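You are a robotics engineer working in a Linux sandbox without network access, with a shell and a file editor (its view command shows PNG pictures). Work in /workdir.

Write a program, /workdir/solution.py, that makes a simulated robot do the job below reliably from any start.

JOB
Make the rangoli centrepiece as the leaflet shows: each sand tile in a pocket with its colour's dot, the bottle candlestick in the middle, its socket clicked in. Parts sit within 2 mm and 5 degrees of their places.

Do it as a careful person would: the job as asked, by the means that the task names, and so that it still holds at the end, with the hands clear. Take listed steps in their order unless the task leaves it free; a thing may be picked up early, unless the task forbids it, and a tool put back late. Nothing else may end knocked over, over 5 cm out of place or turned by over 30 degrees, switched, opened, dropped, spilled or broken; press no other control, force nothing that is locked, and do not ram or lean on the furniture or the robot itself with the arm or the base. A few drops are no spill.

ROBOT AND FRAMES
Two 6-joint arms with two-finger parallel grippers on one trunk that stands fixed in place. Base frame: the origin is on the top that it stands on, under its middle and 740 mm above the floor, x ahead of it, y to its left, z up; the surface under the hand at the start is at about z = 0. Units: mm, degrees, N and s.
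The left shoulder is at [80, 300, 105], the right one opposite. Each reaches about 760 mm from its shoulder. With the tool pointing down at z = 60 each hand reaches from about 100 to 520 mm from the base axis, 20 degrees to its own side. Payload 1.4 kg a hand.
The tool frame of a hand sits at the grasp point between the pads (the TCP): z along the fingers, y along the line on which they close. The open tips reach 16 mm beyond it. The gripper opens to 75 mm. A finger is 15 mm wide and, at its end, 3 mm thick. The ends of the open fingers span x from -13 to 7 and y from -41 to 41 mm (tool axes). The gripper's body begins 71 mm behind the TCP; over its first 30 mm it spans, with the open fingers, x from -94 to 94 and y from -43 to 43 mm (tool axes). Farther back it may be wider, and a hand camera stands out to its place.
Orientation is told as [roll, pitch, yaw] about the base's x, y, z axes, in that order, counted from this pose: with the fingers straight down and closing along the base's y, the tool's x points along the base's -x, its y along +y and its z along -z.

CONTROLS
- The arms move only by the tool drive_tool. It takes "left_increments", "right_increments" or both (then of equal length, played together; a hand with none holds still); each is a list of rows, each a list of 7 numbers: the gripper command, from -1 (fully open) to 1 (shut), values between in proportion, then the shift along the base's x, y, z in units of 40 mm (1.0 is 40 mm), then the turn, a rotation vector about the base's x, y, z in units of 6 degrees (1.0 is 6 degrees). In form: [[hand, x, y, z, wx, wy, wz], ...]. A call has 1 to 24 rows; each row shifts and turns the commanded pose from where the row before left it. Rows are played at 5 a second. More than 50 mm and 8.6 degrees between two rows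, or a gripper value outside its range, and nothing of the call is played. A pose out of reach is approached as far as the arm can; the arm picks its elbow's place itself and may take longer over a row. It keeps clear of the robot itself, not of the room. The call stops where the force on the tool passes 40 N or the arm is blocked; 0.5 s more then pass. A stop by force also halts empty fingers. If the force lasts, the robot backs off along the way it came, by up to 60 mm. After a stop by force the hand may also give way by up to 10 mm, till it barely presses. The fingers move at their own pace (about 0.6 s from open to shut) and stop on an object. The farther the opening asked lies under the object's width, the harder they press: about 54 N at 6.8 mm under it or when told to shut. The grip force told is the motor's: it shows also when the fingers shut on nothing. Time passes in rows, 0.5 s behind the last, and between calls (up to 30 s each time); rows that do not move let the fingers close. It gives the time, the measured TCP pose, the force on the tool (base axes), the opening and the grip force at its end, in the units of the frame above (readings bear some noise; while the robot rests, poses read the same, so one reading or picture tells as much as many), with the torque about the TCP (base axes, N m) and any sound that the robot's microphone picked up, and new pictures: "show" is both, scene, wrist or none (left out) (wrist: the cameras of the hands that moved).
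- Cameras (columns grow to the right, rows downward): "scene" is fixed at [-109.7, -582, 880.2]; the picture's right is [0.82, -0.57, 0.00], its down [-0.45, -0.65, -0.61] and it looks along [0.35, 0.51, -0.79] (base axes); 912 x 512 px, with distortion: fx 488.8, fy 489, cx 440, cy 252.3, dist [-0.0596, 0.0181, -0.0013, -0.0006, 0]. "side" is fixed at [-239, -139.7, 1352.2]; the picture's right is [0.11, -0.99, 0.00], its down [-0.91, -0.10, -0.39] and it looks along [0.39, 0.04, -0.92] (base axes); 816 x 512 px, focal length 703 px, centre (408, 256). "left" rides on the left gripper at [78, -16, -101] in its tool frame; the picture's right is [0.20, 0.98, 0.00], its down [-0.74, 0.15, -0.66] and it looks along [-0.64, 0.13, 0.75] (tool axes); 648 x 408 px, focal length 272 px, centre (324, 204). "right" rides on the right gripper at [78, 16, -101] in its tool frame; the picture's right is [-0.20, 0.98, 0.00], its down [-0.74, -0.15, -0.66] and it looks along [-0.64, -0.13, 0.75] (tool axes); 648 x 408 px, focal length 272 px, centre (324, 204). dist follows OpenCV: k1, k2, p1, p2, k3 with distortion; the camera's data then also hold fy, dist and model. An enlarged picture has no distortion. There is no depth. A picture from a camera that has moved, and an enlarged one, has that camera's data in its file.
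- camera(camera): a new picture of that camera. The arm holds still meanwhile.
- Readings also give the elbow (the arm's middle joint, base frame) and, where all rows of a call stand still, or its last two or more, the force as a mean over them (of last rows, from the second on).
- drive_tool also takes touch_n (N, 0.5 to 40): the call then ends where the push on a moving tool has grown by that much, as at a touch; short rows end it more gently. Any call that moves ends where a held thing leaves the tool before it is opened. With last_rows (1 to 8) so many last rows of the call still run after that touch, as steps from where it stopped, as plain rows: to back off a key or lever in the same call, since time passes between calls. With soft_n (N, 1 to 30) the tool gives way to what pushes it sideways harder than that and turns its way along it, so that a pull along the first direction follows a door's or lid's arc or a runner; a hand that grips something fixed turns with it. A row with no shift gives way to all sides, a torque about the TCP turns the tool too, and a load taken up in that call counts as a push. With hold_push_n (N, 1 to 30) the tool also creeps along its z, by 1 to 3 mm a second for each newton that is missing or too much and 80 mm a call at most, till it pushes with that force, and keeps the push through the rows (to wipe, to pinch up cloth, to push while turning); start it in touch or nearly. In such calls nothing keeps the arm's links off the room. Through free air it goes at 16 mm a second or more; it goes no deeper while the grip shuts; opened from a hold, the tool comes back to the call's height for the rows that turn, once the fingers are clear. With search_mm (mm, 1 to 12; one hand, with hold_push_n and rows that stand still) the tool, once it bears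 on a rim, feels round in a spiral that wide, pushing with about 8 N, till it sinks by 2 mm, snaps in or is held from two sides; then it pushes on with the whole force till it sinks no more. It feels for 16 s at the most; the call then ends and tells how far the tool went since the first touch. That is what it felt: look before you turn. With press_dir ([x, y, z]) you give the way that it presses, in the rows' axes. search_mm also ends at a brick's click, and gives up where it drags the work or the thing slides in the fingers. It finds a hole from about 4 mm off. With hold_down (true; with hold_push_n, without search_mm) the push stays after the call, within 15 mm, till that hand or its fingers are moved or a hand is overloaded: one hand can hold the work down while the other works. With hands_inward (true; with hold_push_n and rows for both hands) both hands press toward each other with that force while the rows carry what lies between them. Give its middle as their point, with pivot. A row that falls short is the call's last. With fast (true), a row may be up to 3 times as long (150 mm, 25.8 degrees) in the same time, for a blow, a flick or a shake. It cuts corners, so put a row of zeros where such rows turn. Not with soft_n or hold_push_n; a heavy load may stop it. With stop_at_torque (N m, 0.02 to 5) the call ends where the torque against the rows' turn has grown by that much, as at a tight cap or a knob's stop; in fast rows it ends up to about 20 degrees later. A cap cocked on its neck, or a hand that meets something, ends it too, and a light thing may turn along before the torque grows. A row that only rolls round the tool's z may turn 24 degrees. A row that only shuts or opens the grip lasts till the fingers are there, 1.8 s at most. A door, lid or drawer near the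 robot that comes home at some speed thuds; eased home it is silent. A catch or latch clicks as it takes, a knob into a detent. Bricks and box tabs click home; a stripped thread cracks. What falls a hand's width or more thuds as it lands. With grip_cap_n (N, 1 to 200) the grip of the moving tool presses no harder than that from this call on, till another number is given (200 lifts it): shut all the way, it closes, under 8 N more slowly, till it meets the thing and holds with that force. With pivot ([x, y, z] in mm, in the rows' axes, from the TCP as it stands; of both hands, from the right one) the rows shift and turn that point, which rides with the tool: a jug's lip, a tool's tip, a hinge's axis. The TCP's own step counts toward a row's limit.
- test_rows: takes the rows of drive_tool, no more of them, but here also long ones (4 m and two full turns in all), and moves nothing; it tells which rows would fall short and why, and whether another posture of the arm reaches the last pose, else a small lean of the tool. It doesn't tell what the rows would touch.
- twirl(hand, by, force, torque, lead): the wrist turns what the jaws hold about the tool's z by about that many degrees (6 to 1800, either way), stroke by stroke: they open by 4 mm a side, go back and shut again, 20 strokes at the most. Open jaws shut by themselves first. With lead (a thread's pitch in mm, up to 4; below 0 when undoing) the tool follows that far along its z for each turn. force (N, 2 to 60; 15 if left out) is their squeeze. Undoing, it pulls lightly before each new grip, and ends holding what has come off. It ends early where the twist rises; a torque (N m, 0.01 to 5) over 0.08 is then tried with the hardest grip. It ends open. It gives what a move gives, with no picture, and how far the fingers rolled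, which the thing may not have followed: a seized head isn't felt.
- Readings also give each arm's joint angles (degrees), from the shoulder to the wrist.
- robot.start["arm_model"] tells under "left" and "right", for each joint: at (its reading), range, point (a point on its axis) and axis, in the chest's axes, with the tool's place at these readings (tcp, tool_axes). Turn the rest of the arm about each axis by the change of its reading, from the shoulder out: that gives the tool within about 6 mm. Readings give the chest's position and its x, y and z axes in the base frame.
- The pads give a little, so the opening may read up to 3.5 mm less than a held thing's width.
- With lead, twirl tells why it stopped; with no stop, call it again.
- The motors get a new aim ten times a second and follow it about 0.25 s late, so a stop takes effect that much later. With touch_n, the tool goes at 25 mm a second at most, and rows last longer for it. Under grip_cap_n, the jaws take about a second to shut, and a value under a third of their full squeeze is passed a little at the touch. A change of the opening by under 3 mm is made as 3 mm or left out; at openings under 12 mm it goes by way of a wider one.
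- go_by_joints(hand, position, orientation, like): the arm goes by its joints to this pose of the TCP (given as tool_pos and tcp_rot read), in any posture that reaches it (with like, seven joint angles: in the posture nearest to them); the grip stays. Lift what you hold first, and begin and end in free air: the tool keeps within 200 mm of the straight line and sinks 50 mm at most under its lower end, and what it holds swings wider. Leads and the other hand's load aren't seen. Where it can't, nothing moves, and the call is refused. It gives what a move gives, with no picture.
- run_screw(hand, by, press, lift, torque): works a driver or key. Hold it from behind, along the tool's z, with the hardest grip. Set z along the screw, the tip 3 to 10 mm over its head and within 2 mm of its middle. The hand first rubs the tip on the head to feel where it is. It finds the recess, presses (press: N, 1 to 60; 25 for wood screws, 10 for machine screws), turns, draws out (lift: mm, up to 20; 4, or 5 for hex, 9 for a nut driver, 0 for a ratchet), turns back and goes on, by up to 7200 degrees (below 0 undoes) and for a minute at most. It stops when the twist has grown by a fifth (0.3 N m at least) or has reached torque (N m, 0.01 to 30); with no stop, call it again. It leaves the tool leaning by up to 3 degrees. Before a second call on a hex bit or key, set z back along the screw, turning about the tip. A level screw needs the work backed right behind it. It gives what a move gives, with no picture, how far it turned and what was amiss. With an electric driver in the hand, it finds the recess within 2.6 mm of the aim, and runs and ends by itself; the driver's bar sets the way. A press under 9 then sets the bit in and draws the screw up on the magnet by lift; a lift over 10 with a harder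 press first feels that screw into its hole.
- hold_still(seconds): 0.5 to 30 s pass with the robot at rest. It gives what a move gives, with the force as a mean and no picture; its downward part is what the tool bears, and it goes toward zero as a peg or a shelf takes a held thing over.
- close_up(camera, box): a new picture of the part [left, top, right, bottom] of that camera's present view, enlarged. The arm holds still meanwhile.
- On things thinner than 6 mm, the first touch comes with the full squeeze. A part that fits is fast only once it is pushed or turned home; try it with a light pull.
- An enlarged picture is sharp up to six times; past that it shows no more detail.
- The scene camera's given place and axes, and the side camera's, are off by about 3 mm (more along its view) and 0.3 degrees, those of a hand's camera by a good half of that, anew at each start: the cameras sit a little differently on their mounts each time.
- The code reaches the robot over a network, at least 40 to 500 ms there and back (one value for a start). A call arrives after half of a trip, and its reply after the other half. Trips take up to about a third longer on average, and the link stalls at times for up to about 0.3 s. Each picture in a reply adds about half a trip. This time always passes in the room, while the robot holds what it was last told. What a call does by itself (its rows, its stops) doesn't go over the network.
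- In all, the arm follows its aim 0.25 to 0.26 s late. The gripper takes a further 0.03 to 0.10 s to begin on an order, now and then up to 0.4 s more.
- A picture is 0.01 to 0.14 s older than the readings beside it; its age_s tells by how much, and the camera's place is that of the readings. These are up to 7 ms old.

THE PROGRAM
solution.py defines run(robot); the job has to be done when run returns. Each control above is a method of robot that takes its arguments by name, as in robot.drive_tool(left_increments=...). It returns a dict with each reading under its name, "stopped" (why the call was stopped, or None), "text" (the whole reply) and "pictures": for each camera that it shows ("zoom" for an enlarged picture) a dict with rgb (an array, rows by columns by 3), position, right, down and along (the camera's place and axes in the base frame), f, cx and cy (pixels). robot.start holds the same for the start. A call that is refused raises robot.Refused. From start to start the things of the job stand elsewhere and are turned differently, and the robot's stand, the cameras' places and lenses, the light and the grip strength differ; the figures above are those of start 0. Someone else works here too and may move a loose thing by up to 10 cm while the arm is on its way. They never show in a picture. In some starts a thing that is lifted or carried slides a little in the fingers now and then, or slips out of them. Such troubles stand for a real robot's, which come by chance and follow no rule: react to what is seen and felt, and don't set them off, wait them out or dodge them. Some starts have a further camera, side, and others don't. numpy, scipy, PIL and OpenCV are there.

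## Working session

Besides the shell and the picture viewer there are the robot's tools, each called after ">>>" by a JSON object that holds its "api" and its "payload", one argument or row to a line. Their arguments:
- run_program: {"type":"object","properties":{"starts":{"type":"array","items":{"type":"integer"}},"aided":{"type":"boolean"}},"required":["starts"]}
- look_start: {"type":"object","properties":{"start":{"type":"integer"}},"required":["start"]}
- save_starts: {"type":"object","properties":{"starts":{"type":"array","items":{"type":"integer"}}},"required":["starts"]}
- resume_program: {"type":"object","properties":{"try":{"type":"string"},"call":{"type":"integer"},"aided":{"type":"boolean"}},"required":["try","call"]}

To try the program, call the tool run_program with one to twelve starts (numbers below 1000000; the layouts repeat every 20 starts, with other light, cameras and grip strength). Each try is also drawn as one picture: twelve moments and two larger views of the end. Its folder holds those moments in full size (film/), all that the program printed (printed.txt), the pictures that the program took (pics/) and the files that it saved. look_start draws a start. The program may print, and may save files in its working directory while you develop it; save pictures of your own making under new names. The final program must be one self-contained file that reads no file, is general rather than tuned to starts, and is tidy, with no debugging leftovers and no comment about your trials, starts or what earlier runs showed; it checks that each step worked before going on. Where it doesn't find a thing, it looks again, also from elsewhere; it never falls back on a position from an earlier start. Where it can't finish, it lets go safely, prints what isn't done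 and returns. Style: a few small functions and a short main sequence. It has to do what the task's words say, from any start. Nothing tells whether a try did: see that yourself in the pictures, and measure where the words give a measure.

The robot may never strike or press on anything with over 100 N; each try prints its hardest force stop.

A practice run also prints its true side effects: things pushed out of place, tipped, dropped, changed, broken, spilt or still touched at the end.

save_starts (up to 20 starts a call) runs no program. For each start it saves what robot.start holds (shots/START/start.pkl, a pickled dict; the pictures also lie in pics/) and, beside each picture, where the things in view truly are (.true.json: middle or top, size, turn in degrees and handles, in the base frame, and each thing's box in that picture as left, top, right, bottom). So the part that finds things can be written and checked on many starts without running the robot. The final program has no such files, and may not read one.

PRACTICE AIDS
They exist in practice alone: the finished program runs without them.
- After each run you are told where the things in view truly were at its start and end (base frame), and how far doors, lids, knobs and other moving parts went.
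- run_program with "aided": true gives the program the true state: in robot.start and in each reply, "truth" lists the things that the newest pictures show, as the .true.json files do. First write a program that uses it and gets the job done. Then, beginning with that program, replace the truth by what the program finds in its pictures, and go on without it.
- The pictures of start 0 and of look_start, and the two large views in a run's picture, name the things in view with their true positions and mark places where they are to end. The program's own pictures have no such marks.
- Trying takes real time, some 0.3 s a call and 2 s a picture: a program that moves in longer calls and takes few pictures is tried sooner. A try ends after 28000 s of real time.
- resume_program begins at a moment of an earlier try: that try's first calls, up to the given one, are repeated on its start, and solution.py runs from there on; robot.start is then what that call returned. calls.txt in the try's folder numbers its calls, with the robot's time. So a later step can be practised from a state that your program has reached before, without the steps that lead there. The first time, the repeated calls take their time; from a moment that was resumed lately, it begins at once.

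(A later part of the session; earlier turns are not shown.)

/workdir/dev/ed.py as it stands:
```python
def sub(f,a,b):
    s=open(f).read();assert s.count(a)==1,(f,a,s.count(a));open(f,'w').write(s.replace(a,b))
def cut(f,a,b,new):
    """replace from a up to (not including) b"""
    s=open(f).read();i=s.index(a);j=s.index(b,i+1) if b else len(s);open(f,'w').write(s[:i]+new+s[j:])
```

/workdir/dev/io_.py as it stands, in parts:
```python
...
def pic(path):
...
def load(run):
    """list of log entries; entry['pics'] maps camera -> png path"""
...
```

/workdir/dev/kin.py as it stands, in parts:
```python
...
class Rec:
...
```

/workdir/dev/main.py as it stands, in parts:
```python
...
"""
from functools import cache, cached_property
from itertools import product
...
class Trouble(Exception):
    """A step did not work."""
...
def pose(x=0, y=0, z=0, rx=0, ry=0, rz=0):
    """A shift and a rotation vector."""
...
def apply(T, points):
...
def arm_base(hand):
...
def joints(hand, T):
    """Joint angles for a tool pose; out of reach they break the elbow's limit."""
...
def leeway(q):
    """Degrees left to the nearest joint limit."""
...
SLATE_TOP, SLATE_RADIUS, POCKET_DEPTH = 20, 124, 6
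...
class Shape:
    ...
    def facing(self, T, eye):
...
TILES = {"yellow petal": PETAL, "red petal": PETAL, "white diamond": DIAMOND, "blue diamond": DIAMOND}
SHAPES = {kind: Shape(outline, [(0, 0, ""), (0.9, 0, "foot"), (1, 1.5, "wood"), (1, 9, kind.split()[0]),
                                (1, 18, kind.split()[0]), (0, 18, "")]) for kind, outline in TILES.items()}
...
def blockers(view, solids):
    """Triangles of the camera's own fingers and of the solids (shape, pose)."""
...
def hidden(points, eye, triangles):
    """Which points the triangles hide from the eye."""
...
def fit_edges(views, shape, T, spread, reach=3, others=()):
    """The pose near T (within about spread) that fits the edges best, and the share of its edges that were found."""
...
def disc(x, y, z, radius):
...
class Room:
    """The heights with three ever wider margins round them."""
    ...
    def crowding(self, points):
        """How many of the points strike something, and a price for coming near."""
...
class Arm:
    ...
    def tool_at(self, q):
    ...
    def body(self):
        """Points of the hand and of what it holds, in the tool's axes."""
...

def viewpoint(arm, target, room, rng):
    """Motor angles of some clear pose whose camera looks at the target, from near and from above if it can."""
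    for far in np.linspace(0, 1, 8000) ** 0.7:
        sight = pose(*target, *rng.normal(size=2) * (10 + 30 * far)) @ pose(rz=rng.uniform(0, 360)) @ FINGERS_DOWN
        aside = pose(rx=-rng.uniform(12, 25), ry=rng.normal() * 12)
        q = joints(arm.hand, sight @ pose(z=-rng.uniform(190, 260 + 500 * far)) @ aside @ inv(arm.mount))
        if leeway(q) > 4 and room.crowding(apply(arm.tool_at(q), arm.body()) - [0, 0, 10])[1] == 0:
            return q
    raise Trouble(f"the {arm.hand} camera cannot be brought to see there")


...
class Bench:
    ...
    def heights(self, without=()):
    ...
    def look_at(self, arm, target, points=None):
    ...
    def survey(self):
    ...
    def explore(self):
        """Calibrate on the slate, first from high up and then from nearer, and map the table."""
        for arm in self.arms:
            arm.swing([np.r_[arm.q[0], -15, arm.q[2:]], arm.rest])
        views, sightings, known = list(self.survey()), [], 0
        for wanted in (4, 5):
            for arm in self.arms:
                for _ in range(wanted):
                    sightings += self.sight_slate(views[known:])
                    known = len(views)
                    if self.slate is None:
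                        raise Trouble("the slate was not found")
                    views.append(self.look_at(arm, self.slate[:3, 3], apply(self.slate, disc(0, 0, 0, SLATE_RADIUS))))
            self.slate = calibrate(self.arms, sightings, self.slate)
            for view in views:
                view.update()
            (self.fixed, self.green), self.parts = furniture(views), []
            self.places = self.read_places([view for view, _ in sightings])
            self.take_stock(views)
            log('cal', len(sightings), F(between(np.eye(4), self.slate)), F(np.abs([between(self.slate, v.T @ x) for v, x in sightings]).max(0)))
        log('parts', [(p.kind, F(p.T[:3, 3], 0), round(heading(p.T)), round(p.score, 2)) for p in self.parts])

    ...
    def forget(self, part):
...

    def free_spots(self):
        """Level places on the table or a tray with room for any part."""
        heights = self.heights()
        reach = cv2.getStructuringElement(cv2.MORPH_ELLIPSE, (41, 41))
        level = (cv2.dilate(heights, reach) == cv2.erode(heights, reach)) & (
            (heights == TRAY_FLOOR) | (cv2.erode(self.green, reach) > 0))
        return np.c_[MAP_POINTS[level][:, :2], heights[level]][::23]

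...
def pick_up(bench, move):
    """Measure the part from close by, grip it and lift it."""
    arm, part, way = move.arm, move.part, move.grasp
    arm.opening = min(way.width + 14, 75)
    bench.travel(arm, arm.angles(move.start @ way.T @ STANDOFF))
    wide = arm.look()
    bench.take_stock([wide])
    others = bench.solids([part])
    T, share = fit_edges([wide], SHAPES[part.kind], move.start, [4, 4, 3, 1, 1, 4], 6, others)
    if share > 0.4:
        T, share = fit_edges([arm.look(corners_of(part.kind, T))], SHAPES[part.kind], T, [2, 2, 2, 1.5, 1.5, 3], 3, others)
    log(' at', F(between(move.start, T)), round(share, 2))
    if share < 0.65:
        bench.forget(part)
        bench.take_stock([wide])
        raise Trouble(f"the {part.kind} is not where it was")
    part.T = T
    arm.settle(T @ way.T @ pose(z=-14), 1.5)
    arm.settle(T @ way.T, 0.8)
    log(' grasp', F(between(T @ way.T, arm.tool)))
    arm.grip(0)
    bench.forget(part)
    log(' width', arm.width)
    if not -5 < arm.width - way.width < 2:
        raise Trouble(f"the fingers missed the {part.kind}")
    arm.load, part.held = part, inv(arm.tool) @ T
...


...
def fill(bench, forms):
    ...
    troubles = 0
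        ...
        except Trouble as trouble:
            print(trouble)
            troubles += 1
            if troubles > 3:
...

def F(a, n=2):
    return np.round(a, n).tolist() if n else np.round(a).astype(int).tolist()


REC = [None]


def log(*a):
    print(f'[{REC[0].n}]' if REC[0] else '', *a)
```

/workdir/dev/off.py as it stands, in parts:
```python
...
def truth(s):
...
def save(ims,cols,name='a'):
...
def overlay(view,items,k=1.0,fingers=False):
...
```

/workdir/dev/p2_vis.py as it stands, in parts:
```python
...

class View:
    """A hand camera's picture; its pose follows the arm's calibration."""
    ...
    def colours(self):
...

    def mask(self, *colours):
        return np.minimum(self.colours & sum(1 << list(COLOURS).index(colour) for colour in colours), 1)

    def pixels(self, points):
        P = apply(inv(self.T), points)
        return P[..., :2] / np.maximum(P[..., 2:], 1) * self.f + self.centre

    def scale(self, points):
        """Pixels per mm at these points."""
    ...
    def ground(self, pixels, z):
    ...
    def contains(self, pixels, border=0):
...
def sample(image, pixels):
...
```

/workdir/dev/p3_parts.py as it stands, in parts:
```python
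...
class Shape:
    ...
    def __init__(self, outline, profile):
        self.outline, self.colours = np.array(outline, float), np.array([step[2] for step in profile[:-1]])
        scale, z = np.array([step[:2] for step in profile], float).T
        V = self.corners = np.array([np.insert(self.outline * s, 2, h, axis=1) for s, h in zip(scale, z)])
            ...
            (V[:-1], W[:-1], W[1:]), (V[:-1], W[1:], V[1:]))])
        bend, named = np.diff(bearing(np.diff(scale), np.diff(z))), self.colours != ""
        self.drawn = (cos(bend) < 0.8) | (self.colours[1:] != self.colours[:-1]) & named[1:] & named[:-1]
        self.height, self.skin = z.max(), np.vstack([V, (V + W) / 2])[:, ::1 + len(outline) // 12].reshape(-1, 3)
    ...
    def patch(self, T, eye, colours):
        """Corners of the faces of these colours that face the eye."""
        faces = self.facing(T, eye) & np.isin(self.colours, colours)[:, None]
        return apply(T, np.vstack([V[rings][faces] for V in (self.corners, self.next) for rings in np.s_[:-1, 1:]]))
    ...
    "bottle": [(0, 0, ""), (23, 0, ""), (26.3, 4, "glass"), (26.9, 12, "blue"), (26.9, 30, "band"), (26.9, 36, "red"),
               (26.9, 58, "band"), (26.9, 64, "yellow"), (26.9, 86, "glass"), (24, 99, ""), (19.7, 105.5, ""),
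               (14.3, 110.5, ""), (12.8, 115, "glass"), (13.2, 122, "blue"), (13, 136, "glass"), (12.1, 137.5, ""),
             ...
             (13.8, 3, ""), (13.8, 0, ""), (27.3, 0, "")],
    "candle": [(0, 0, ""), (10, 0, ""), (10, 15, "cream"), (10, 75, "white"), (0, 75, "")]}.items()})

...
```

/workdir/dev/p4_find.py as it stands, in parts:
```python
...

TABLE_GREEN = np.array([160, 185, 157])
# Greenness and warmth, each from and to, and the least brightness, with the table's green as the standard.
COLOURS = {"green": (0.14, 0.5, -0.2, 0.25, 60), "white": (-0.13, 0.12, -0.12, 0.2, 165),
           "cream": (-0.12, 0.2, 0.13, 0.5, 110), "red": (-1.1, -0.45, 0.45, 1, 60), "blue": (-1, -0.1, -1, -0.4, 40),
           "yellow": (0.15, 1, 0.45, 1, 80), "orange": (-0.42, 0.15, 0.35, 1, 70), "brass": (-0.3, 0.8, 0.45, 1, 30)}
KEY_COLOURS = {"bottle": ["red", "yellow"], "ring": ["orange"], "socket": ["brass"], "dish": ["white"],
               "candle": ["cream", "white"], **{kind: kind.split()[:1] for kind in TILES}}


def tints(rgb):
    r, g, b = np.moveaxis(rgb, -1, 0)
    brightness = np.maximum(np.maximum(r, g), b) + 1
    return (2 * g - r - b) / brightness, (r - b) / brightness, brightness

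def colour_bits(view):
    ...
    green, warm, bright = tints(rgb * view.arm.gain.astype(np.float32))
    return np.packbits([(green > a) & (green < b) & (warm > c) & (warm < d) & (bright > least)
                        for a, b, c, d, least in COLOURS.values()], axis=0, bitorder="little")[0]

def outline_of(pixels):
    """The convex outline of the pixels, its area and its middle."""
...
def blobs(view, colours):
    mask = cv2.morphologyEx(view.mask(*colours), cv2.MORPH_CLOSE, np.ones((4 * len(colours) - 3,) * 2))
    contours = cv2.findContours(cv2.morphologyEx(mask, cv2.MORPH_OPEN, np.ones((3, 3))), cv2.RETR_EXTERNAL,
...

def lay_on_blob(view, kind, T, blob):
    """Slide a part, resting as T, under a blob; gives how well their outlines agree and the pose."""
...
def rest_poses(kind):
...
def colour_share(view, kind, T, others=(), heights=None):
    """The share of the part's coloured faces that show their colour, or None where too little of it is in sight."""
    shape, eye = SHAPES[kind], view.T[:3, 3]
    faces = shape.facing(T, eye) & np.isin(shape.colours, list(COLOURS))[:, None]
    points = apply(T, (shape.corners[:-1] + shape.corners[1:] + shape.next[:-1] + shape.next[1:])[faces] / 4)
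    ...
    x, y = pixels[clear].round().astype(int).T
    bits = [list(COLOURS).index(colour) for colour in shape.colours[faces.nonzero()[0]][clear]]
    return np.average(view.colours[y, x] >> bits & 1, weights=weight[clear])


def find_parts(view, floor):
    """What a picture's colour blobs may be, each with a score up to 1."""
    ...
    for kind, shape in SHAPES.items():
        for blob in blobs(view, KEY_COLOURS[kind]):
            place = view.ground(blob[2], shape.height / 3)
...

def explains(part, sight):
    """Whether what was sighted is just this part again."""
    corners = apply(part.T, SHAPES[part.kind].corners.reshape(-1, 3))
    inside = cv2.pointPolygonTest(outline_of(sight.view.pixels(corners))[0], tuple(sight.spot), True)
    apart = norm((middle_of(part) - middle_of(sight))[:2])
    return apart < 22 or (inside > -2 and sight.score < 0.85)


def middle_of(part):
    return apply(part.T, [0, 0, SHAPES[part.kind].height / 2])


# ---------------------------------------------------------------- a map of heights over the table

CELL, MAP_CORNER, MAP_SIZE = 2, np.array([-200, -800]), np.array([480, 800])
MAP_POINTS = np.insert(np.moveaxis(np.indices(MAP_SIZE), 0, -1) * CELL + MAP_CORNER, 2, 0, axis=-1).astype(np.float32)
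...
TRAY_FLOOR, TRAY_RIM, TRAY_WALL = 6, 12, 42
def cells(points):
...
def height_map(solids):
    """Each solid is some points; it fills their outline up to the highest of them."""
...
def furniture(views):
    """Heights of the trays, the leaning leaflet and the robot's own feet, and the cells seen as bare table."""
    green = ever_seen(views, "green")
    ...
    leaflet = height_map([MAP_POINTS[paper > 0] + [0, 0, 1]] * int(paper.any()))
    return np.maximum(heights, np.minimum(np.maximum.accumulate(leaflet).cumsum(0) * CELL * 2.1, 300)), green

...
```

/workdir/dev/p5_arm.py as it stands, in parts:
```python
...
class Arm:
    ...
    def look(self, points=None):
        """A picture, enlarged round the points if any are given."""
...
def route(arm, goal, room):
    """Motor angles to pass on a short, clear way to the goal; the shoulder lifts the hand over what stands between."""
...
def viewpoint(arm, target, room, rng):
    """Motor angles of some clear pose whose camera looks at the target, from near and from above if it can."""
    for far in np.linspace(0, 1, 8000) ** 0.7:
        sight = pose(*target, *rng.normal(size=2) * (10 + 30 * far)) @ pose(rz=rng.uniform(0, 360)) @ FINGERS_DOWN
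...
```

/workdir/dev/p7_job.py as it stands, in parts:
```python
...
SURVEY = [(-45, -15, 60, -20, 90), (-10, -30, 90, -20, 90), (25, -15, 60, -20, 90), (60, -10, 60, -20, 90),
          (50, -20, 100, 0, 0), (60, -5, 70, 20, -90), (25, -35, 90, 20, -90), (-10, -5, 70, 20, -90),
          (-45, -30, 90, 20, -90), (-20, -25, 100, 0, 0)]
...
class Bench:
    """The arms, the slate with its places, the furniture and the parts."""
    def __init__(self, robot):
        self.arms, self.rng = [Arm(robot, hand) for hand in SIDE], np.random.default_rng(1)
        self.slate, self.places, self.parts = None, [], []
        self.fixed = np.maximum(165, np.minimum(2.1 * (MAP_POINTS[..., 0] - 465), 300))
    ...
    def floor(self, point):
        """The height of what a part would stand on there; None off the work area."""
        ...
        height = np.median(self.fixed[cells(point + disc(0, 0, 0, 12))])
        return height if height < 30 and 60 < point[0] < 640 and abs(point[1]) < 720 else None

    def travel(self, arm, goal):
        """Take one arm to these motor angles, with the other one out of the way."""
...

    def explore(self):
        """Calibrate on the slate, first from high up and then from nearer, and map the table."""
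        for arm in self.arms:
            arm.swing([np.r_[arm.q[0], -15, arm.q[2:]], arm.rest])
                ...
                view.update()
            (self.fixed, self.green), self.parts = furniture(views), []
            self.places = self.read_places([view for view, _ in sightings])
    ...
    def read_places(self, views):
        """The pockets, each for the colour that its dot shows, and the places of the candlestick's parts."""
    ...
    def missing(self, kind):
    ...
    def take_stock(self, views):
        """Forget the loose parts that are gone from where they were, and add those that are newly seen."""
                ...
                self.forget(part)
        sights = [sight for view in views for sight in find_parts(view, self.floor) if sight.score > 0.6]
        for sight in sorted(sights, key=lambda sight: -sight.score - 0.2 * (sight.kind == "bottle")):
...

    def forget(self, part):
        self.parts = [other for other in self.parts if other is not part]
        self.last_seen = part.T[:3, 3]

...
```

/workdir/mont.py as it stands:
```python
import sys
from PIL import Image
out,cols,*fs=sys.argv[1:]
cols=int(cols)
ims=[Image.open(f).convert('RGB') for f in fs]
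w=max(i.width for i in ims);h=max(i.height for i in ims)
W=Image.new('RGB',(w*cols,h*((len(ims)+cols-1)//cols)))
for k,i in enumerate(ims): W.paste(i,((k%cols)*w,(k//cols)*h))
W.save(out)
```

```bash
cd /workdir/dev; python - <<'E'
from ed import *
cut('p4_find.py','# Greenness and warmth','\nKEY_COLOURS','''# Greenness, warmth and brightness, each from and to, with the table's green as the standard.
COLOURS = {"green": (0.14, 0.5, -0.2, 0.25, 60, 999), "white": (-0.13, 0.12, -0.12, 0.2, 165, 999),
           "cream": (-0.12, 0.2, 0.13, 0.5, 110, 999), "red": (-1.1, -0.45, 0.45, 1, 60, 999),
           "blue": (-1, -0.1, -1, -0.4, 40, 999), "yellow": (0.15, 1, 0.45, 1, 80, 999),
           "orange": (-0.42, 0.15, 0.35, 1, 70, 999), "brass": (-0.3, 0.8, 0.45, 1, 30, 205)}''')
sub('p4_find.py','''(bright > least)
                        for a, b, c, d, least in COLOURS.values()]''','''(bright > e) & (bright < f)
                        for a, b, c, d, e, f in COLOURS.values()]''')
cut('p4_find.py','def explains','\n\n\ndef middle_of','''def explains(part, sight):
    """Whether what was sighted is just this part again."""
    corners = apply(part.T, SHAPES[part.kind].skin)
    inside = cv2.pointPolygonTest(outline_of(sight.view.pixels(corners))[0], tuple(sight.spot), True)
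    return inside > -2 or norm((middle_of(part) - middle_of(sight))[:2]) < 22


def support(sight, views, heights):
    """How well all pictures that should show a sighted part bear it out, up to 1, and the best of them."""
    shares = [(colour_share(view, sight.kind, sight.T, heights=heights), view) for view in views]
    shares = sorted((pair for pair in shares if pair[0] is not None), key=lambda pair: -pair[0])
    better = shares[:(len(shares) * 2 + 2) // 3]
    detail = sum(view.scale(sight.T[:3, 3]) for _, view in better)
    return np.mean([share for share, _ in better] or 0) * min(1, detail) ** 0.5, [view for _, view in better[:3]]''')
cut('p7_job.py','        sights = [sight for view in views','\n\n    def forget','''        sights = [sight for view in views for sight in find_parts(view, self.floor, self.missing)]
        sights = [sight for sight in sights if sight.score > 0.7 and not self.explained(sight)]
        for sight in sights:
            share, sight.views = support(sight, views, self.fixed)
            sight.score *= share
        for sight in sorted(sights, key=lambda sight: -sight.score - 0.3 * (sight.kind == "bottle")):
            if self.missing(sight.kind) > 0 and sight.score > 0.6 and not self.explained(sight):
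                sight.T = fit_edges(sight.views, SHAPES[sight.kind], sight.T, [3, 3, 0.2, 0.1, 0.1, 5], 4)[0]
                self.parts.append(sight)
        self.doubts = sorted((sight for sight in sights if self.missing(sight.kind) > 0 and not self.explained(sight)),
                             key=lambda sight: -sight.score)

    def explained(self, sight):
        return any(explains(part, sight) for part in self.parts)''')
sub('p4_find.py','def find_parts(view, floor):','def find_parts(view, floor, wanted):')
sub('p4_find.py','''        for blob in blobs(view, KEY_COLOURS[kind]):''','''        for blob in blobs(view, KEY_COLOURS[kind]) if wanted(kind) else ():''')
sub('p7_job.py','return height if height < 30 and 60 < point[0] < 640','return min(height, TRAY_FLOOR) if height <= TRAY_RIM and 60 < point[0] < 640')
E
cat > t9.py <<'E'
from off import *
import pickle,time,sys
D=pickle.load(open('surv2.pkl','rb'));B={}
for r,(A,V,S) in list(D.items())[int(sys.argv[1]):int(sys.argv[2])]:
    s=int(r.split('start')[1]);t=truth(s);off=S[:2,3]-t[0]['centre'][:2]
    L=load(r);st=dict(L[0]['r']);st['pictures']={k:pic(v) for k,v in L[0]['pics'].items()}
    b=Bench(SimpleNamespace(start=st));b.slate=S;V=list(V.values());b.fixed,b.green=furniture(V)
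    t0=time.time();b.places=b.read_places(V);b.take_stock(V)
    print(r,round(time.time()-t0,1),'missing',[k for k in SHAPES if b.missing(k)],'doubts',[(x.kind,F(x.T[:2,3],0),round(float(x.score),2)) for x in b.doubts[:3]])
    out=[]
    for x in b.parts:
        near=min(t[1:],key=lambda y:norm(np.array(y['centre'][:2])+off-x.T[:2,3]));d=np.array(near['centre'][:2])+off-x.T[:2,3]
        ok=x.kind in near['name'] and norm(d)<25
        if ok and x.score>.8 and x.kind in TILES: continue
        out.append(f"{x.kind}{'' if ok else F(x.T[:3,3],0)}{x.score:.2f}{'' if ok or x.kind in ('candle','socket') else ' WRONG'}")
    print('   ',*out)
E
python t9.py 0 9
```

```text
009_start0 7.0 missing [] doubts []
    bottle0.81 dish0.95 ring0.92 socket[221, -363, 6]0.84 candle[306, -469, 6]0.63
009_start4 6.8 missing ['blue diamond'] doubts []
    ring0.99 bottle0.67 dish0.95 socket[196, -429, 0]0.90 candle[492, -272, 0]0.64
009_start7 4.8 missing [] doubts []
    bottle0.83 ring0.98 dish0.89 candle[327, -563, 6]0.84 socket[385, -458, 5]0.79 white diamond0.78
009_start8 4.8 missing [] doubts []
    bottle0.76 ring0.98 candle[479, -424, 0]0.88 dish0.87 socket[302, -526, 6]0.65
009_start12 5.3 missing [] doubts []
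    bottle0.70 ring0.97 dish0.94 socket[193, -261, 0]0.81 candle[318, -402, 6]0.79 white diamond0.73
009_start17 4.2 missing ['bottle', 'socket'] doubts [('bottle', [312, -135], 0.51), ('bottle', [305, -141], 0.5), ('socket', [320, -120], 0.36)]
    ring0.97 dish0.95 candle[433, -24, 0]0.87
007_start1 2.9 missing [] doubts []
    bottle0.84 ring0.99 dish0.93 candle[304, -472, 6]0.86 socket[367, -496, 5]0.82 white diamond0.79 white diamond0.70
007_start2 2.7 missing ['white diamond'] doubts [('white diamond', [266, 591], 0.46), ('white diamond', [357, -252], 0.38), ('white diamond', [264, 330], 0.36)]
    bottle0.90 ring0.99 dish0.95 candle[299, -338, 8]0.85 socket[422, -430, 5]0.81 white diamond0.71 white diamond0.65 yellow petal0.61
007_start13 2.5 missing ['white diamond', 'candle'] doubts [('white diamond', [434, 336], 0.42), ('white diamond', [289, -353], 0.4), ('white diamond', [350, 158], 0.23)]
    bottle0.95 ring0.99 yellow petal[238, -444, 0]0.90 WRONG dish0.90 yellow petal0.77 socket[267, 578, 0]0.63
```

```bash
cd /workdir/dev; cat > t7.py <<'E'
from off import *
import pickle,sys
D=pickle.load(open('surv2.pkl','rb'))
PAL=dict(green=(0,90,0),cream=(230,200,150),white=(255,255,255),orange=(255,130,0),yellow=(255,255,0),red=(255,0,0),blue=(0,0,255))
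ims=[]
for r,kind,p in eval(sys.argv[1]):
    A,V,S=D[r];k=0
    for n,v in V.items():
        c=np.array(p)+[0,0,SHAPES[kind].height/2];px=v.pixels(c)
        if not v.contains(px,15) or hidden(c[None],v.T[:3,3],blockers(v,[])).all(): continue
        if k>=6: break
        k+=1
        r=int(v.scale(c)*max(45,SHAPES[kind].height*.6));M=np.float32([[75/r,0,75-px[0]*75/r],[0,75/r,75-px[1]*75/r]])
        m=np.zeros_like(v.rgb)
        for col,rgb in PAL.items(): m[v.mask(col)>0]=rgb
        if kind=='socket': m[v.mask('brass')>0]=(120,80,0)
        im=overlay(v,[(SHAPES[kind],pose(*p))],1) if len(sys.argv)>2 else v.rgb
        ims.append(np.hstack([cv2.warpAffine(im,M,(150,150),flags=cv2.INTER_CUBIC),cv2.warpAffine(m,M,(150,150),flags=0)]))
    ims+=[np.zeros((150,300,3),np.uint8)]*(6-k)
save(ims,6)
E
python t7.py "[('009_start17','bottle',(312,-135,6)),('007_start13','socket',(238,-444,0)),('009_start0','candle',(306,-469,6)),('009_start8','socket',(302,-526,6))]"; python ../mont.py ../v/b.png 1 ../shots/17/pics/000_scene.png
```

```text
(no output)
```

View /workdir/v/a.png

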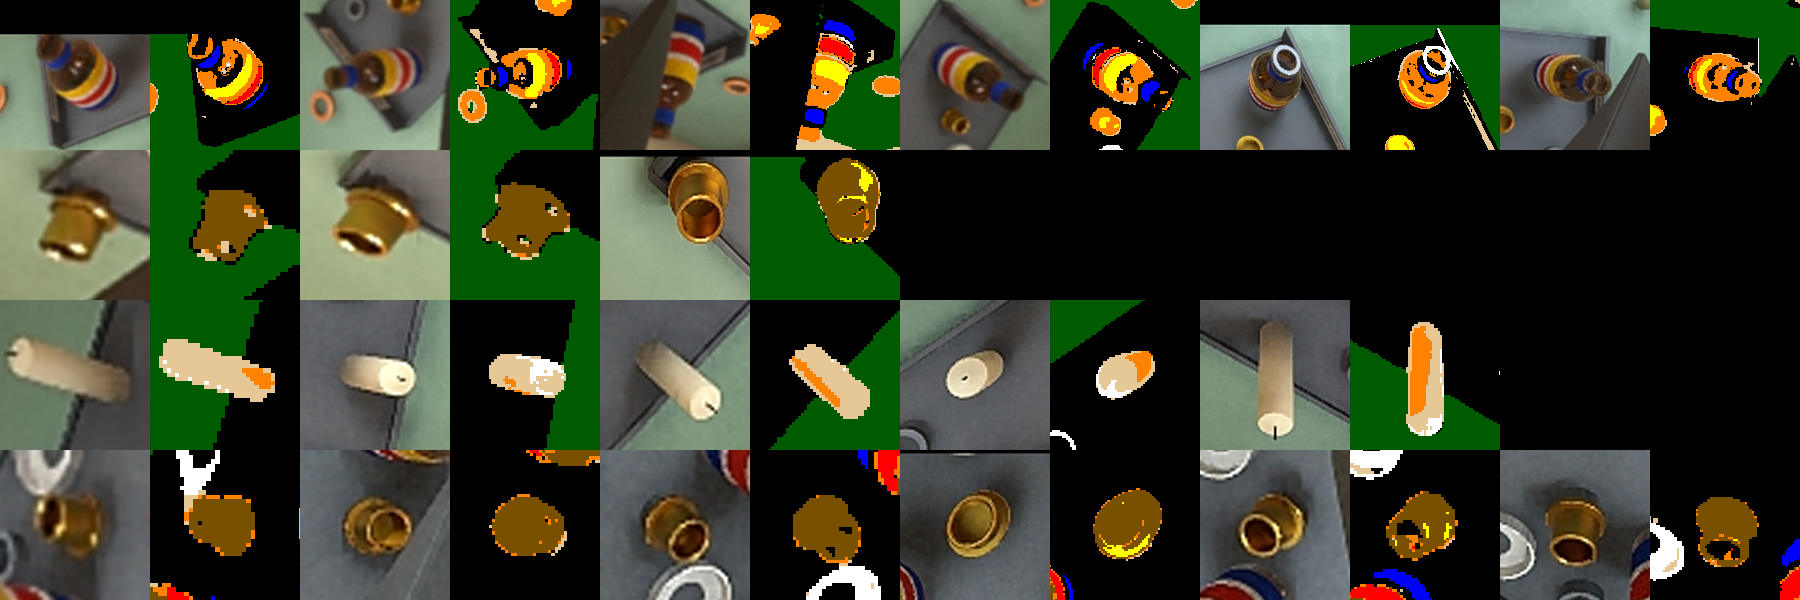

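```bash
cd /workdir/dev; python - <<'E'
from ed import *
sub('p7_job.py','min(height, TRAY_FLOOR) if height <= TRAY_RIM and 60 < point[0] < 640 and abs(point[1]) < 720 else None','min(height, TRAY_FLOOR) if height < 20 and self.table[cells(point)] else None')
sub('p7_job.py','''            (self.fixed, self.green), self.parts = furniture(views), []''','''            (self.fixed, self.green, self.table), self.parts = furniture(views), []''')
sub('p4_find.py','''    return np.maximum(heights, np.minimum(np.maximum.accumulate(leaflet).cumsum(0) * CELL * 2.1, 300)), green''','''    heights = np.maximum(heights, np.minimum(np.maximum.accumulate(leaflet).cumsum(0) * CELL * 2.1, 300))
    table = height_map([MAP_POINTS[cv2.erode(green, np.ones((15, 15))) > 0] + [0, 0, 1]])
    return heights, green, (table > 0) & (MAP_POINTS[..., 0] > 60) & (MAP_POINTS[..., 0] < 680)''')
sub('p4_find.py','''own feet, and the cells seen as bare table."""''','''own feet; the cells seen bare; the table's extent."""''')
sub('t9.py','b.fixed,b.green=','b.fixed,b.green,b.table=')
sub('t9.py',"    print('   ',*out)","    print('   ',*out);B[r]=[(p.kind,p.T) for p in b.parts]\npickle.dump(B,open('parts2.pkl','wb'))")
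E
python t9.py 0 9 | grep -E "WRONG|missing \['"
cat > t10.py <<'E'
from off import *
import pickle
from collections import defaultdict
D=pickle.load(open('surv2.pkl','rb'));B=pickle.load(open('parts2.pkl','rb'));St=defaultdict(list)
for r,(A,V,S) in D.items():
    if r[:3]!='009': continue
    for v in V.values():
        v.colours;v.__dict__.pop('colours');v.colours
        rgb=cv2.GaussianBlur(v.rgb.astype(np.float32),(0,0),.7)*v.arm.gain.astype(np.float32)
        for kind,T in B[r]:
            sh=SHAPES[kind];eye=v.T[:3,3]
            if (colour_share(v,kind,T) or 0)<.5: continue
            for col in set(sh.colours)&set(COLOURS):
                f=sh.facing(T,eye)&(sh.colours==col)[:,None]
                P=apply(T,(sh.corners[:-1]+sh.corners[1:]+sh.next[:-1]+sh.next[1:])[f]/4)
                if not len(P): continue
                w=np.abs(((eye-P)*(sh.normals[f]@T[:3,:3].T)).sum(1));P=P[np.random.choice(len(P),20,p=w/w.sum())]
                P=P[~hidden(P,eye,blockers(v,[(sh,T)]))]
                if len(P): St[kind,col].append(np.median(np.transpose(tints(sample(rgb,v.pixels(P)))),0))
for k,x in sorted(St.items()):
    x=np.array(x);print(k,len(x),*[F(np.percentile(x[:,i],[3,15,50,85,97]),[2,2,0][i]) for i in range(3)])
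E
python t10.py
```

```text
009_start4 7.1 missing ['blue diamond'] doubts []
009_start17 4.4 missing ['bottle'] doubts [('bottle', [312, -135], 0.51), ('bottle', [305, -141], 0.5)]
007_start2 2.7 missing ['white diamond'] doubts [('white diamond', [357, -252], 0.38), ('white diamond', [264, 330], 0.36), ('white diamond', [394, 121], 0.16)]
007_start13 2.6 missing ['white diamond', 'socket', 'candle'] doubts [('white diamond', [434, 336], 0.42), ('white diamond', [289, -353], 0.4), ('white diamond', [350, 158], 0.23)]
    bottle0.95 ring0.99 yellow petal[238, -444, 0]0.90 WRONG dish0.90 yellow petal0.77
('blue diamond', np.str_('blue')) 153 [-0.49, -0.47, -0.45, -0.44, -0.38] [-0.78, -0.75, -0.74, -0.69, -0.59] [78, 164, 191, 207, 218]
('bottle', np.str_('blue')) 33 [-0.49, -0.47, -0.45, -0.37, -0.28] [-0.81, -0.8, -0.76, -0.45, -0.1] [43, 80, 93, 105, 111]
('bottle', np.str_('red')) 33 [-0.81, -0.8, -0.77, -0.68, -0.56] [0.73, 0.84, 0.89, 0.93, 0.94] [113, 128, 148, 171, 183]
('bottle', np.str_('yellow')) 33 [0.0, 0.3, 0.38, 0.48, 0.54] [0.0, 0.9, 0.96, 0.98, 0.99] [1, 174, 194, 215, 229]
('candle', np.str_('cream')) 40 [0.04, 0.08, 0.13, 0.16, 0.2] [0.23, 0.28, 0.34, 0.39, 0.43] [160, 169, 195, 227, 243]
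('candle', np.str_('white')) 37 [0.01, 0.03, 0.07, 0.1, 0.12] [0.0, 0.03, 0.12, 0.2, 0.25] [198, 247, 284, 319, 323]
('dish', np.str_('white')) 33 [-0.03, -0.02, 0.01, 0.02, 0.03] [0.03, 0.05, 0.08, 0.1, 0.13] [190, 193, 237, 255, 272]
('red petal', np.str_('red')) 144 [-0.76, -0.74, -0.73, -0.72, -0.68] [0.77, 0.81, 0.82, 0.84, 0.86] [127, 220, 239, 252, 260]
('ring', np.str_('orange')) 53 [-0.18, -0.11, -0.08, -0.05, -0.0] [0.46, 0.5, 0.63, 0.76, 0.93] [115, 146, 231, 271, 290]
('socket', np.str_('brass')) 39 [0.04, 0.06, 0.14, 0.21, 0.29] [0.66, 0.71, 0.76, 0.82, 0.86] [83, 94, 118, 163, 192]
('white diamond', np.str_('white')) 140 [-0.01, -0.0, 0.01, 0.03, 0.06] [-0.02, 0.01, 0.05, 0.1, 0.16] [141, 222, 257, 276, 293]
('yellow petal', np.str_('yellow')) 168 [0.42, 0.46, 0.5, 0.57, 0.62] [0.59, 0.65, 0.72, 0.82, 0.86] [181, 236, 260, 280, 295]
```

```bash
cd /workdir/dev; python - <<'E'
from ed import *
cut('p4_find.py','TABLE_GREEN = ','\n\n\ndef tints','''TABLE_GREEN = np.array([160, 185, 157])
KEY_COLOURS = {"bottle": "red yellow", "ring": "orange", "socket": "brass", "dish": "white", "candle": "cream white",
               **{kind: kind.split()[0] for kind in TILES}}''')
sub('p2_vis.py','''class View:''','''# Greenness, warmth and brightness, each from and to, with the table's green as the standard.
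COLOURS = {"green": (0.14, 0.5, -0.2, 0.25, 60, 999), "white": (-0.13, 0.12, -0.12, 0.2, 165, 999),
           "cream": (-0.1, 0.24, 0.13, 0.52, 110, 999), "red": (-1.1, -0.42, 0.45, 1, 55, 999),
           "blue": (-1, -0.1, -1, -0.4, 25, 999), "yellow": (0.25, 1, 0.45, 1, 115, 999),
           "orange": (-0.42, 0.15, 0.35, 1, 70, 999), "brass": (-0.3, 0.55, 0.45, 1, 30, 225)}


def bits_of(names):
    return sum(1 << k for k, colour in enumerate(COLOURS) if colour in names.split())


class View:''')
cut('p2_vis.py','    def mask','\n\n    def pixels','''    def mask(self, colours):
        return np.minimum(self.colours & bits_of(colours), 1)''')
sub('p3_parts.py','''        self.outline, self.colours = np.array(outline, float), np.array([step[2] for step in profile[:-1]])
''','''        colours = np.array([step[2] for step in profile[:-1]])
        self.outline, self.bits = np.array(outline, float), np.array([bits_of(names) for names in colours])
''')
sub('p3_parts.py','self.colours != ""','colours != ""')
sub('p3_parts.py','(self.colours[1:] != self.colours[:-1])','(colours[1:] != colours[:-1])')
sub('p3_parts.py','np.isin(self.colours, colours)[:, None]','(self.bits & bits_of(colours) > 0)[:, None]')
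sub('p3_parts.py','(10, 15, "cream"), (10, 75, "white")','(10, 12, "cream white"), (10, 75, "cream white")')
sub('p4_find.py','np.isin(shape.colours, list(COLOURS))[:, None]','(shape.bits > 0)[:, None]')
sub('p4_find.py','''    bits = [list(COLOURS).index(colour) for colour in shape.colours[faces.nonzero()[0]][clear]]
    return np.average(view.colours[y, x] >> bits & 1, weights=weight[clear])''','''    return np.average(view.colours[y, x] & shape.bits[faces.nonzero()[0]][clear] > 0, weights=weight[clear])''')
sub('p4_find.py','view.mask(*colours), cv2.MORPH_CLOSE, np.ones((4 * len(colours) - 3,) * 2))','view.mask(colours), cv2.MORPH_CLOSE, np.ones((5, 5) if " " in colours else (1, 1)))')
sub('t9.py',"b.slate=S;V=list(V.values());","b.slate=S;V=list(V.values());[v.__dict__.pop('colours',0) for v in V];")
E
python t9.py 0 9
```

```text
009_start0 6.1 missing ['bottle'] doubts [('bottle', [340, -355], 0.59)]
    dish0.95 candle[306, -470, 6]0.93 ring0.92 socket[221, -363, 7]0.86
009_start4 6.5 missing ['blue diamond', 'bottle'] doubts [('bottle', [500, -373], 0.59), ('blue diamond', [503, -366], 0.56), ('blue diamond', [493, -360], 0.52)]
    ring0.99 dish0.95 socket[196, -429, 0]0.90 candle[490, -271, 0]0.83
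009_start7 4.9 missing [] doubts []
    bottle0.83 ring0.98 candle[327, -563, 6]0.92 dish0.89 socket[385, -458, 5]0.84 white diamond0.78
009_start8 4.5 missing ['bottle'] doubts [('bottle', [365, -501], 0.6), ('bottle', [363, -501], 0.5), ('bottle', [364, -499], 0.34)]
    ring0.98 candle[478, -425, 0]0.95 dish0.87 socket[301, -526, 6]0.82
009_start12 5.1 missing ['bottle'] doubts [('bottle', [294, -331], 0.56), ('bottle', [291, -333], 0.53)]
    ring0.97 dish0.94 candle[317, -401, 6]0.90 socket[193, -261, 0]0.86 white diamond0.73
009_start17 4.1 missing ['bottle'] doubts []
    ring0.97 dish0.95 candle[433, -23, 0]0.93 socket[247, -196, 5]0.89
007_start1 2.9 missing [] doubts []
    bottle0.86 ring0.99 candle[304, -472, 6]0.93 dish0.93 socket[367, -496, 5]0.83 white diamond0.79 white diamond0.70
007_start2 2.6 missing ['white diamond'] doubts [('white diamond', [357, -252], 0.38), ('white diamond', [264, 330], 0.36), ('white diamond', [394, 121], 0.16)]
    bottle0.82 ring0.99 dish0.95 candle[299, -339, 8]0.86 socket[422, -430, 5]0.83 yellow petal0.80 white diamond0.71 white diamond0.65 yellow petal0.63
007_start13 2.4 missing ['yellow petal', 'white diamond', 'candle'] doubts [('yellow petal', [342, 215], 0.58), ('white diamond', [434, 336], 0.42), ('white diamond', [289, -353], 0.4)]
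    bottle0.91 ring0.99 dish0.90 socket[236, -431, 0]0.82 yellow petal0.74
```

```bash
cd /workdir/dev; cat > t11.py <<'E'
from off import *
import pickle,sys
D=pickle.load(open('surv2.pkl','rb'))
for key,stripe,glass in [('red yellow','yellow','glass'),('red yellow brass blue','yellow brass','brass glass'),('red yellow brass','yellow brass','brass glass'),('red','yellow brass','glass')]:
    main.KEY_COLOURS['bottle']=key
    sh=SHAPES['bottle'];sh.bits[7]=bits_of(stripe);sh.bits[8:12]=bits_of(glass)
    print(key)
    for r,(A,V,S) in list(D.items())[:7]:
        s=int(r.split('start')[1]);t=truth(s);c=np.array([x for x in t if 'bottle' in x['name']][0]['centre']);c[:2]+=S[:2,3]-t[0]['centre'][:2];V=list(V.values());[v.__dict__.pop('colours',0) for v in V]
        X=[x for v in V for x in find_parts(v,lambda p:c[2]-75 if norm(p[:2]-c[:2])<70 else None,lambda k:k=='bottle') if x.score>.6]
        print('  ',[(F(x.T[:2,3]-c[:2],0),round(float(x.score),2),round(float(support(x,V,None)[0]),2)) for x in sorted(X,key=lambda x:-x.score)[:4]])
E
python t11.py
```

```text
red yellow
   [([0, 7], 0.79, 0.84), ([-4, 5], 0.67, 0.74)]
   [([3, 10], 0.85, 0.69), ([1, 3], 0.7, 0.77)]
   [([4, 7], 0.91, 0.9), ([9, 12], 0.85, 0.82), ([3, 9], 0.85, 0.85), ([3, 5], 0.82, 0.83)]
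   [([-8, 4], 0.85, 0.87), ([-9, 4], 0.85, 0.8), ([-9, 7], 0.81, 0.59), ([-12, 0], 0.61, 0.72)]
   [([-5, 7], 0.86, 0.65), ([-7, 5], 0.79, 0.69)]
   [([0, 10], 0.64, 0.27)]
   [([-3, -4], 0.9, 0.95), ([-8, 0], 0.86, 0.92), ([-10, -1], 0.84, 0.84), ([-9, -2], 0.81, 0.89)]
red yellow brass blue
   [([-1, -2], 0.74, 0.78), ([3, 2], 0.73, 0.86)]
   []
   []
   []
   [([-4, 0], 0.78, 0.82), ([-6, 0], 0.7, 0.81), ([-7, -2], 0.66, 0.74)]
   [([-4, -3], 0.77, 0.84), ([-7, -4], 0.71, 0.82), ([0, -3], 0.67, 0.77)]
   []
red yellow brass
   [([2, 3], 0.77, 0.88), ([0, 6], 0.69, 0.75), ([-1, -3], 0.69, 0.72)]
   [([0, 5], 0.78, 0.75), ([1, 1], 0.69, 0.72), ([0, 7], 0.63, 0.75)]
   [([4, 7], 0.9, 0.84), ([2, 4], 0.82, 0.81), ([3, 6], 0.77, 0.85)]
   []
   [([-6, 0], 0.7, 0.81), ([-3, 2], 0.67, 0.75), ([-9, -3], 0.67, 0.67), ([-6, -7], 0.63, 0.63)]
   [([-5, 2], 0.78, 0.74), ([-4, -4], 0.77, 0.84), ([-8, -5], 0.75, 0.76), ([-2, -3], 0.68, 0.83)]
   []
red
   [([0, 7], 0.9, 0.86), ([-1, 10], 0.77, 0.72), ([-3, 5], 0.76, 0.86), ([0, 15], 0.73, 0.56)]
   [([-3, 5], 0.6, 0.6)]
   [([-17, 19], 0.78, 0.22), ([0, 9], 0.76, 0.78)]
   [([-9, 3], 0.83, 0.91), ([-9, 4], 0.75, 0.88), ([-11, 7], 0.71, 0.6), ([-13, -2], 0.65, 0.77)]
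   [([-6, 5], 0.85, 0.77)]
   [([-11, -5], 0.61, 0.55)]
   [([-8, 3], 0.75, 0.81), ([-12, -2], 0.75, 0.81), ([-10, 1], 0.64, 0.85)]
```

```bash
cd /workdir/dev; python - <<'E'
from ed import *
cut('p4_find.py','KEY_COLOURS = ','\n\n\ndef tints','''# The colours whose blobs give a part away, the big parts first.
KEYS = [("bottle", "red"), ("bottle", "red yellow brass"), ("dish", "white"), ("ring", "orange"),
        *[(kind, kind.split()[0]) for kind in TILES], ("candle", "cream white"), ("socket", "brass")]''')
sub('p3_parts.py','(26.9, 64, "yellow"), (26.9, 86, "glass"), (24, 99, "")','(26.9, 64, "yellow brass"), (26.9, 86, "brass orange"), (24, 99, "brass orange")')
sub('p4_find.py','def lay_on_blob(view, kind, T, blob):','def lay_on_blob(view, kind, colours, T, blob):')
sub('p4_find.py','KEY_COLOURS[kind])\n        model','colours)\n        model')
cut('p4_find.py','def find_parts','\n\n\ndef explains','''def sightings_of(view, kind, colours, floor):
    """Where the blobs of these colours may be such a part, each with a score up to 1."""
    for blob in blobs(view, colours):
        place = view.ground(blob[2], SHAPES[kind].height / 3)
        if 80 < blob[1] / view.scale(place) ** 2 < 7000 and floor(place) is not None:
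            fits = [lay_on_blob(view, kind, colours, pose(z=floor(place)) @ rest, blob) for rest in rest_poses(kind)]
            agreement, T = max(fits, key=lambda fit: fit[0])
            score = np.sqrt(agreement * (colour_share(view, kind, T) or 0)) if agreement > 0.55 else 0
            if score > 0.62:
                yield SimpleNamespace(kind=kind, T=T, score=score, view=view, spot=blob[2], place=None)''')
cut('p4_find.py','def support','\n\n\ndef middle_of','''def confirm(sight, views, heights):
    """Refine a sighted part's pose; gives how well all pictures that should show it bear it out, up to 1."""
    shares = [(colour_share(view, sight.kind, sight.T, heights=heights), view) for view in views]
    shown = [view for share, view in sorted((pair for pair in shares if pair[0] is not None), key=lambda pair: -pair[0])]
    if not shown:
        return 0
    sight.T = fit_edges(shown[:3], SHAPES[sight.kind], sight.T, [5, 5, 0.2, 0.1, 0.1, 5], 3 + SHAPES[sight.kind].height / 25)[0]
    better = shown[:(len(shown) * 2 + 2) // 3]
    detail = sum(view.scale(sight.T[:3, 3]) for view in better)
    return np.mean([colour_share(view, sight.kind, sight.T) or 0 for view in better]) * min(1, detail) ** 0.5''')
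cut('p7_job.py','        sights = [sight for view in views','\n\n    def explained','''        for kind, colours in KEYS:
            sights = [sight for view in views * (self.missing(kind) > 0)
                      for sight in sightings_of(view, kind, colours, self.floor)]
            for sight in sorted(sights, key=lambda sight: -sight.score):
                if self.missing(kind) > 0 and not self.explained(sight):
                    sight.score = confirm(sight, views, self.fixed) * sight.score ** 0.5
                    (self.parts if sight.score > 0.65 else self.doubts).append(sight)''')
sub('p7_job.py','self.slate, self.places, self.parts = None, [], []','self.slate, self.places, self.parts, self.doubts = None, [], [], []')
sub('t9.py','for x in b.doubts[:3]','for x in sorted(b.doubts,key=lambda x:-x.score)[:2]')
E
python t9.py 0 9
```

```text
009_start0 5.0 missing [] doubts []
    bottle0.75 dish0.97 ring0.87 white diamond0.76 candle[306, -469, 6]0.96 socket[221, -363, 7]0.87
009_start4 5.0 missing ['blue diamond'] doubts []
    bottle0.67 dish0.97 ring0.99 white diamond0.78 white diamond0.79 candle[490, -271, 0]0.91 socket[196, -429, 0]0.92
009_start7 4.2 missing [] doubts [('bottle', [517, -488], 0.37)]
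    bottle0.66 dish0.92 ring0.99 white diamond0.73 candle[328, -563, 6]0.96 socket[385, -458, 5]0.89
009_start8 3.6 missing [] doubts []
    bottle0.83 dish0.91 ring0.99 candle[478, -425, 0]0.97 socket[301, -526, 6]0.85
009_start12 4.7 missing [] doubts [('bottle', [293, -337], 0.59)]
    bottle0.65 dish0.97 ring0.95 white diamond0.73 candle[317, -401, 6]0.94 socket[193, -262, -1]0.89
009_start17 3.9 missing [] doubts []
    bottle0.71 dish0.97 ring0.98 red petal0.74 white diamond0.75 candle[433, -23, 0]0.96 socket[247, -196, 5]0.89
007_start1 2.7 missing ['white diamond'] doubts [('white diamond', [198, 190], 0.6), ('white diamond', [198, 190], 0.6)]
    bottle0.81 dish0.95 ring0.99 white diamond0.72 white diamond0.76 blue diamond0.72 candle[303, -471, 6]0.97 socket[367, -496, 5]0.84
007_start2 2.9 missing ['white diamond'] doubts [('white diamond', [352, -357], 0.6), ('white diamond', [200, 178], 0.58)]
    bottle0.86 dish0.97 ring0.99 yellow petal0.66 candle[301, -340, 6]0.92 socket[422, -430, 5]0.83
007_start13 2.7 missing ['yellow petal', 'white diamond', 'candle'] doubts [('white diamond', [179, 247], 0.54), ('yellow petal', [242, 155], 0.54)]
    bottle0.89 dish0.89 ring0.99 yellow petal0.74 blue diamond0.67 socket[235, -422, 5]0.82
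```

```bash
cd /workdir/dev; python - <<'E'
from ed import *
sub('p7_job.py','''* sight.score ** 0.5
                    (self.parts if sight.score > 0.65 else''','''* sight.score ** 0.25
                    (self.parts if sight.score > 0.68 else''')
cut('p7_job.py','    def forget','\n\n    def free_spots','''    def forget(self, part, lost=True):
        self.parts = [other for other in self.parts if other is not part]
        self.doubts += [SimpleNamespace(kind=part.kind, T=pose(*self.rng.normal(size=2) * off) @ part.T, score=2 - off / 100)
                        for off in (0, 30, 60)] * lost

    def search(self):
        """Look round till no part is missing: where one may be, then where the table was hidden, then all over."""
        unseen = (self.green == 0) & (self.heights() == 0) & self.table & (MAP_POINTS[..., 0] < 620)
        for attempt in range(30):
            lost = [kind for kind in SHAPES if self.missing(kind) > 0]
            self.doubts = sorted((doubt for doubt in self.doubts if doubt.kind in lost), key=lambda doubt: doubt.score)
            if not lost:
                return
            if attempt in (12, 24):
                self.take_stock(list(self.survey()))
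                continue
            if self.doubts and self.doubts[-1].score > self.rng.uniform(0.3, 0.7):
                target = self.doubts.pop().T[:3, 3]
            else:
                target = MAP_POINTS.reshape(-1, 3)[cv2.blur(np.float32(unseen), (15, 15)).argmax()]
            log('search', lost, F(target, 0))
            unseen &= norm(MAP_POINTS - target, axis=2) > 70
            with suppress(Trouble):
                arm = min(self.arms, key=lambda arm: norm(target - arm_base(arm.hand)))
                self.take_stock([self.look_at(arm, np.r_[target[:2], 15])])
        raise Trouble("not found: " + ", ".join(lost))''')
sub('p1_geom.py','from functools','from contextlib import suppress\nfrom functools')
sub('p5_arm.py','''        q = joints(arm.hand, sight @ pose(z=-rng.uniform(190, 260 + 500 * far)) @ aside @ inv(arm.mount))
        if leeway(q) > 4 and room.crowding(apply(arm.tool_at(q), arm.body()) - [0, 0, 10])[1] == 0:
''','''        camera = sight @ pose(z=-rng.uniform(190, 260 + 500 * far)) @ aside
        q = joints(arm.hand, camera @ inv(arm.mount))
        if leeway(q) > 4 and room.crowding(apply(arm.tool_at(q), arm.body()) - [0, 0, 10])[1] == 0 and (
                far > 0.7 or room.crowding(np.linspace(target, camera[:3, 3], 60)[4:])[0] == 0):
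''')
sub('p5_arm.py','''def viewpoint(arm, target, room, rng):''','''def viewpoint(arm, target, room, rng):''')
sub('p7_job.py','''    bench.forget(part)
    log(' width\'''','''    bench.forget(part, lost=False)
    log(' width\'''')
sub('p7_job.py','''views.append(self.look_at(arm, self.slate[:3, 3], apply(self.slate, disc(0, 0, 0, SLATE_RADIUS))))''','''views.append(self.look_at(arm, self.slate[:3, 3], apply(self.slate, disc(0, 0, 0, SLATE_RADIUS))))''')
open('p9_dev.py','w').write('''

def F(a, n=2):
    return np.round(a, n).tolist() if n else np.round(a).astype(int).tolist()


REC = [None]


def log(*a):
    if REC[0]:
        with open('notes.txt', 'a') as f:
            print(f'[{REC[0].n}]', *a, file=f)
    else:
        print(*a)
''')
sub('p7_job.py',"            print(trouble)\n","            log('TROUBLE', trouble)\n")
sub('p7_job.py',"round(p.score, 2))","round(float(p.score), 2))")
E
grep -n "far > 0.7" p5_arm.py; cat > ../solution.py <<'E'
import os,sys,traceback,time
os.environ['OMP_NUM_THREADS']=os.environ['OPENBLAS_NUM_THREADS']='1'
sys.path.insert(0,'/workdir/dev')
import main
from kin import Rec
def run(robot):
    main.REC[0]=robot=Rec(robot)
    try: main.run(robot)
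    except Exception:
        main.log(traceback.format_exc());print('CRASH',traceback.format_exc()[-200:])
    main.log('cpu',time.process_time())
E
python t9.py 0 9 | grep -E "WRONG|missing \['"
```

```text
136:                far > 0.7 or room.crowding(np.linspace(target, camera[:3, 3], 60)[4:])[0] == 0):
009_start4 5.0 missing ['blue diamond'] doubts []
009_start12 5.7 missing ['bottle'] doubts [('bottle', [294, -337], 0.67), ('bottle', [293, -337], 0.66)]
007_start1 2.5 missing ['white diamond'] doubts [('white diamond', [198, 190], 0.62), ('white diamond', [198, 190], 0.62)]
007_start2 3.0 missing ['yellow petal', 'white diamond'] doubts [('yellow petal', [267, 152], 0.67), ('white diamond', [352, -357], 0.62)]
007_start13 2.5 missing ['yellow petal', 'white diamond', 'candle'] doubts [('white diamond', [179, 247], 0.57), ('white diamond', [180, 251], 0.57)]
```

```bash
cd /workdir/dev; python - <<'E'
from ed import *
sub('p5_arm.py','''                far > 0.7 or room.crowding(np.linspace(target, camera[:3, 3], 60)[4:])[0] == 0):''','''                buried or room.crowding(np.linspace(target, camera[:3, 3], 60))[0] == 0):''')
sub('p5_arm.py','''    for far in np.linspace(0, 1, 8000)''','''    buried = room.crowding(target[None])[0]
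    for far in np.linspace(0, 1, 8000)''')
cut('p7_job.py','    def travel','\n\n    def explore','''    def wary_room(self):
        """The room with allowance for the tall parts that may stand anywhere."""
        lost = [SHAPES[kind].height + 15 for kind in ("bottle", "candle") if self.missing(kind) > 0]
        return Room(np.maximum(self.heights(), max(lost, default=0)))

    def travel(self, arm, goal, room=None):
        """Take one arm to these motor angles, with the other one out of the way."""
        room = room or Room(self.heights())
        for other in self.arms:
            if other is not arm and np.abs(other.q - other.rest).max() > 5:
                other.swing(route(other, other.rest, room))
        arm.swing(route(arm, goal, room))

    def look_at(self, arm, target, points=None):
        room = self.wary_room()
        self.travel(arm, viewpoint(arm, target, room, self.rng), room)
        return arm.look(points)

    def survey(self):
        room = self.wary_room()
        for arm in self.arms:
            side = SIDE[arm.hand]
            for swing, shoulder, elbow, turn, roll in SURVEY:
                self.travel(arm, np.array([side * swing, shoulder, elbow, 84, side * turn, side * roll]), room)
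                yield arm.look()''')
sub('p7_job.py',"* sight.score ** 0.25","* sight.score ** (0.25 * (kind != 'bottle'))")
E
python t9.py 0 9 | grep -E "WRONG|missing \['"
```

```text
009_start4 5.1 missing ['blue diamond'] doubts []
007_start1 2.4 missing ['white diamond'] doubts [('white diamond', [198, 190], 0.62), ('white diamond', [198, 190], 0.62)]
007_start2 3.0 missing ['yellow petal', 'white diamond'] doubts [('yellow petal', [267, 152], 0.67), ('white diamond', [352, -357], 0.62)]
007_start13 2.7 missing ['yellow petal', 'white diamond', 'candle'] doubts [('white diamond', [179, 247], 0.57), ('white diamond', [180, 251], 0.57)]
```

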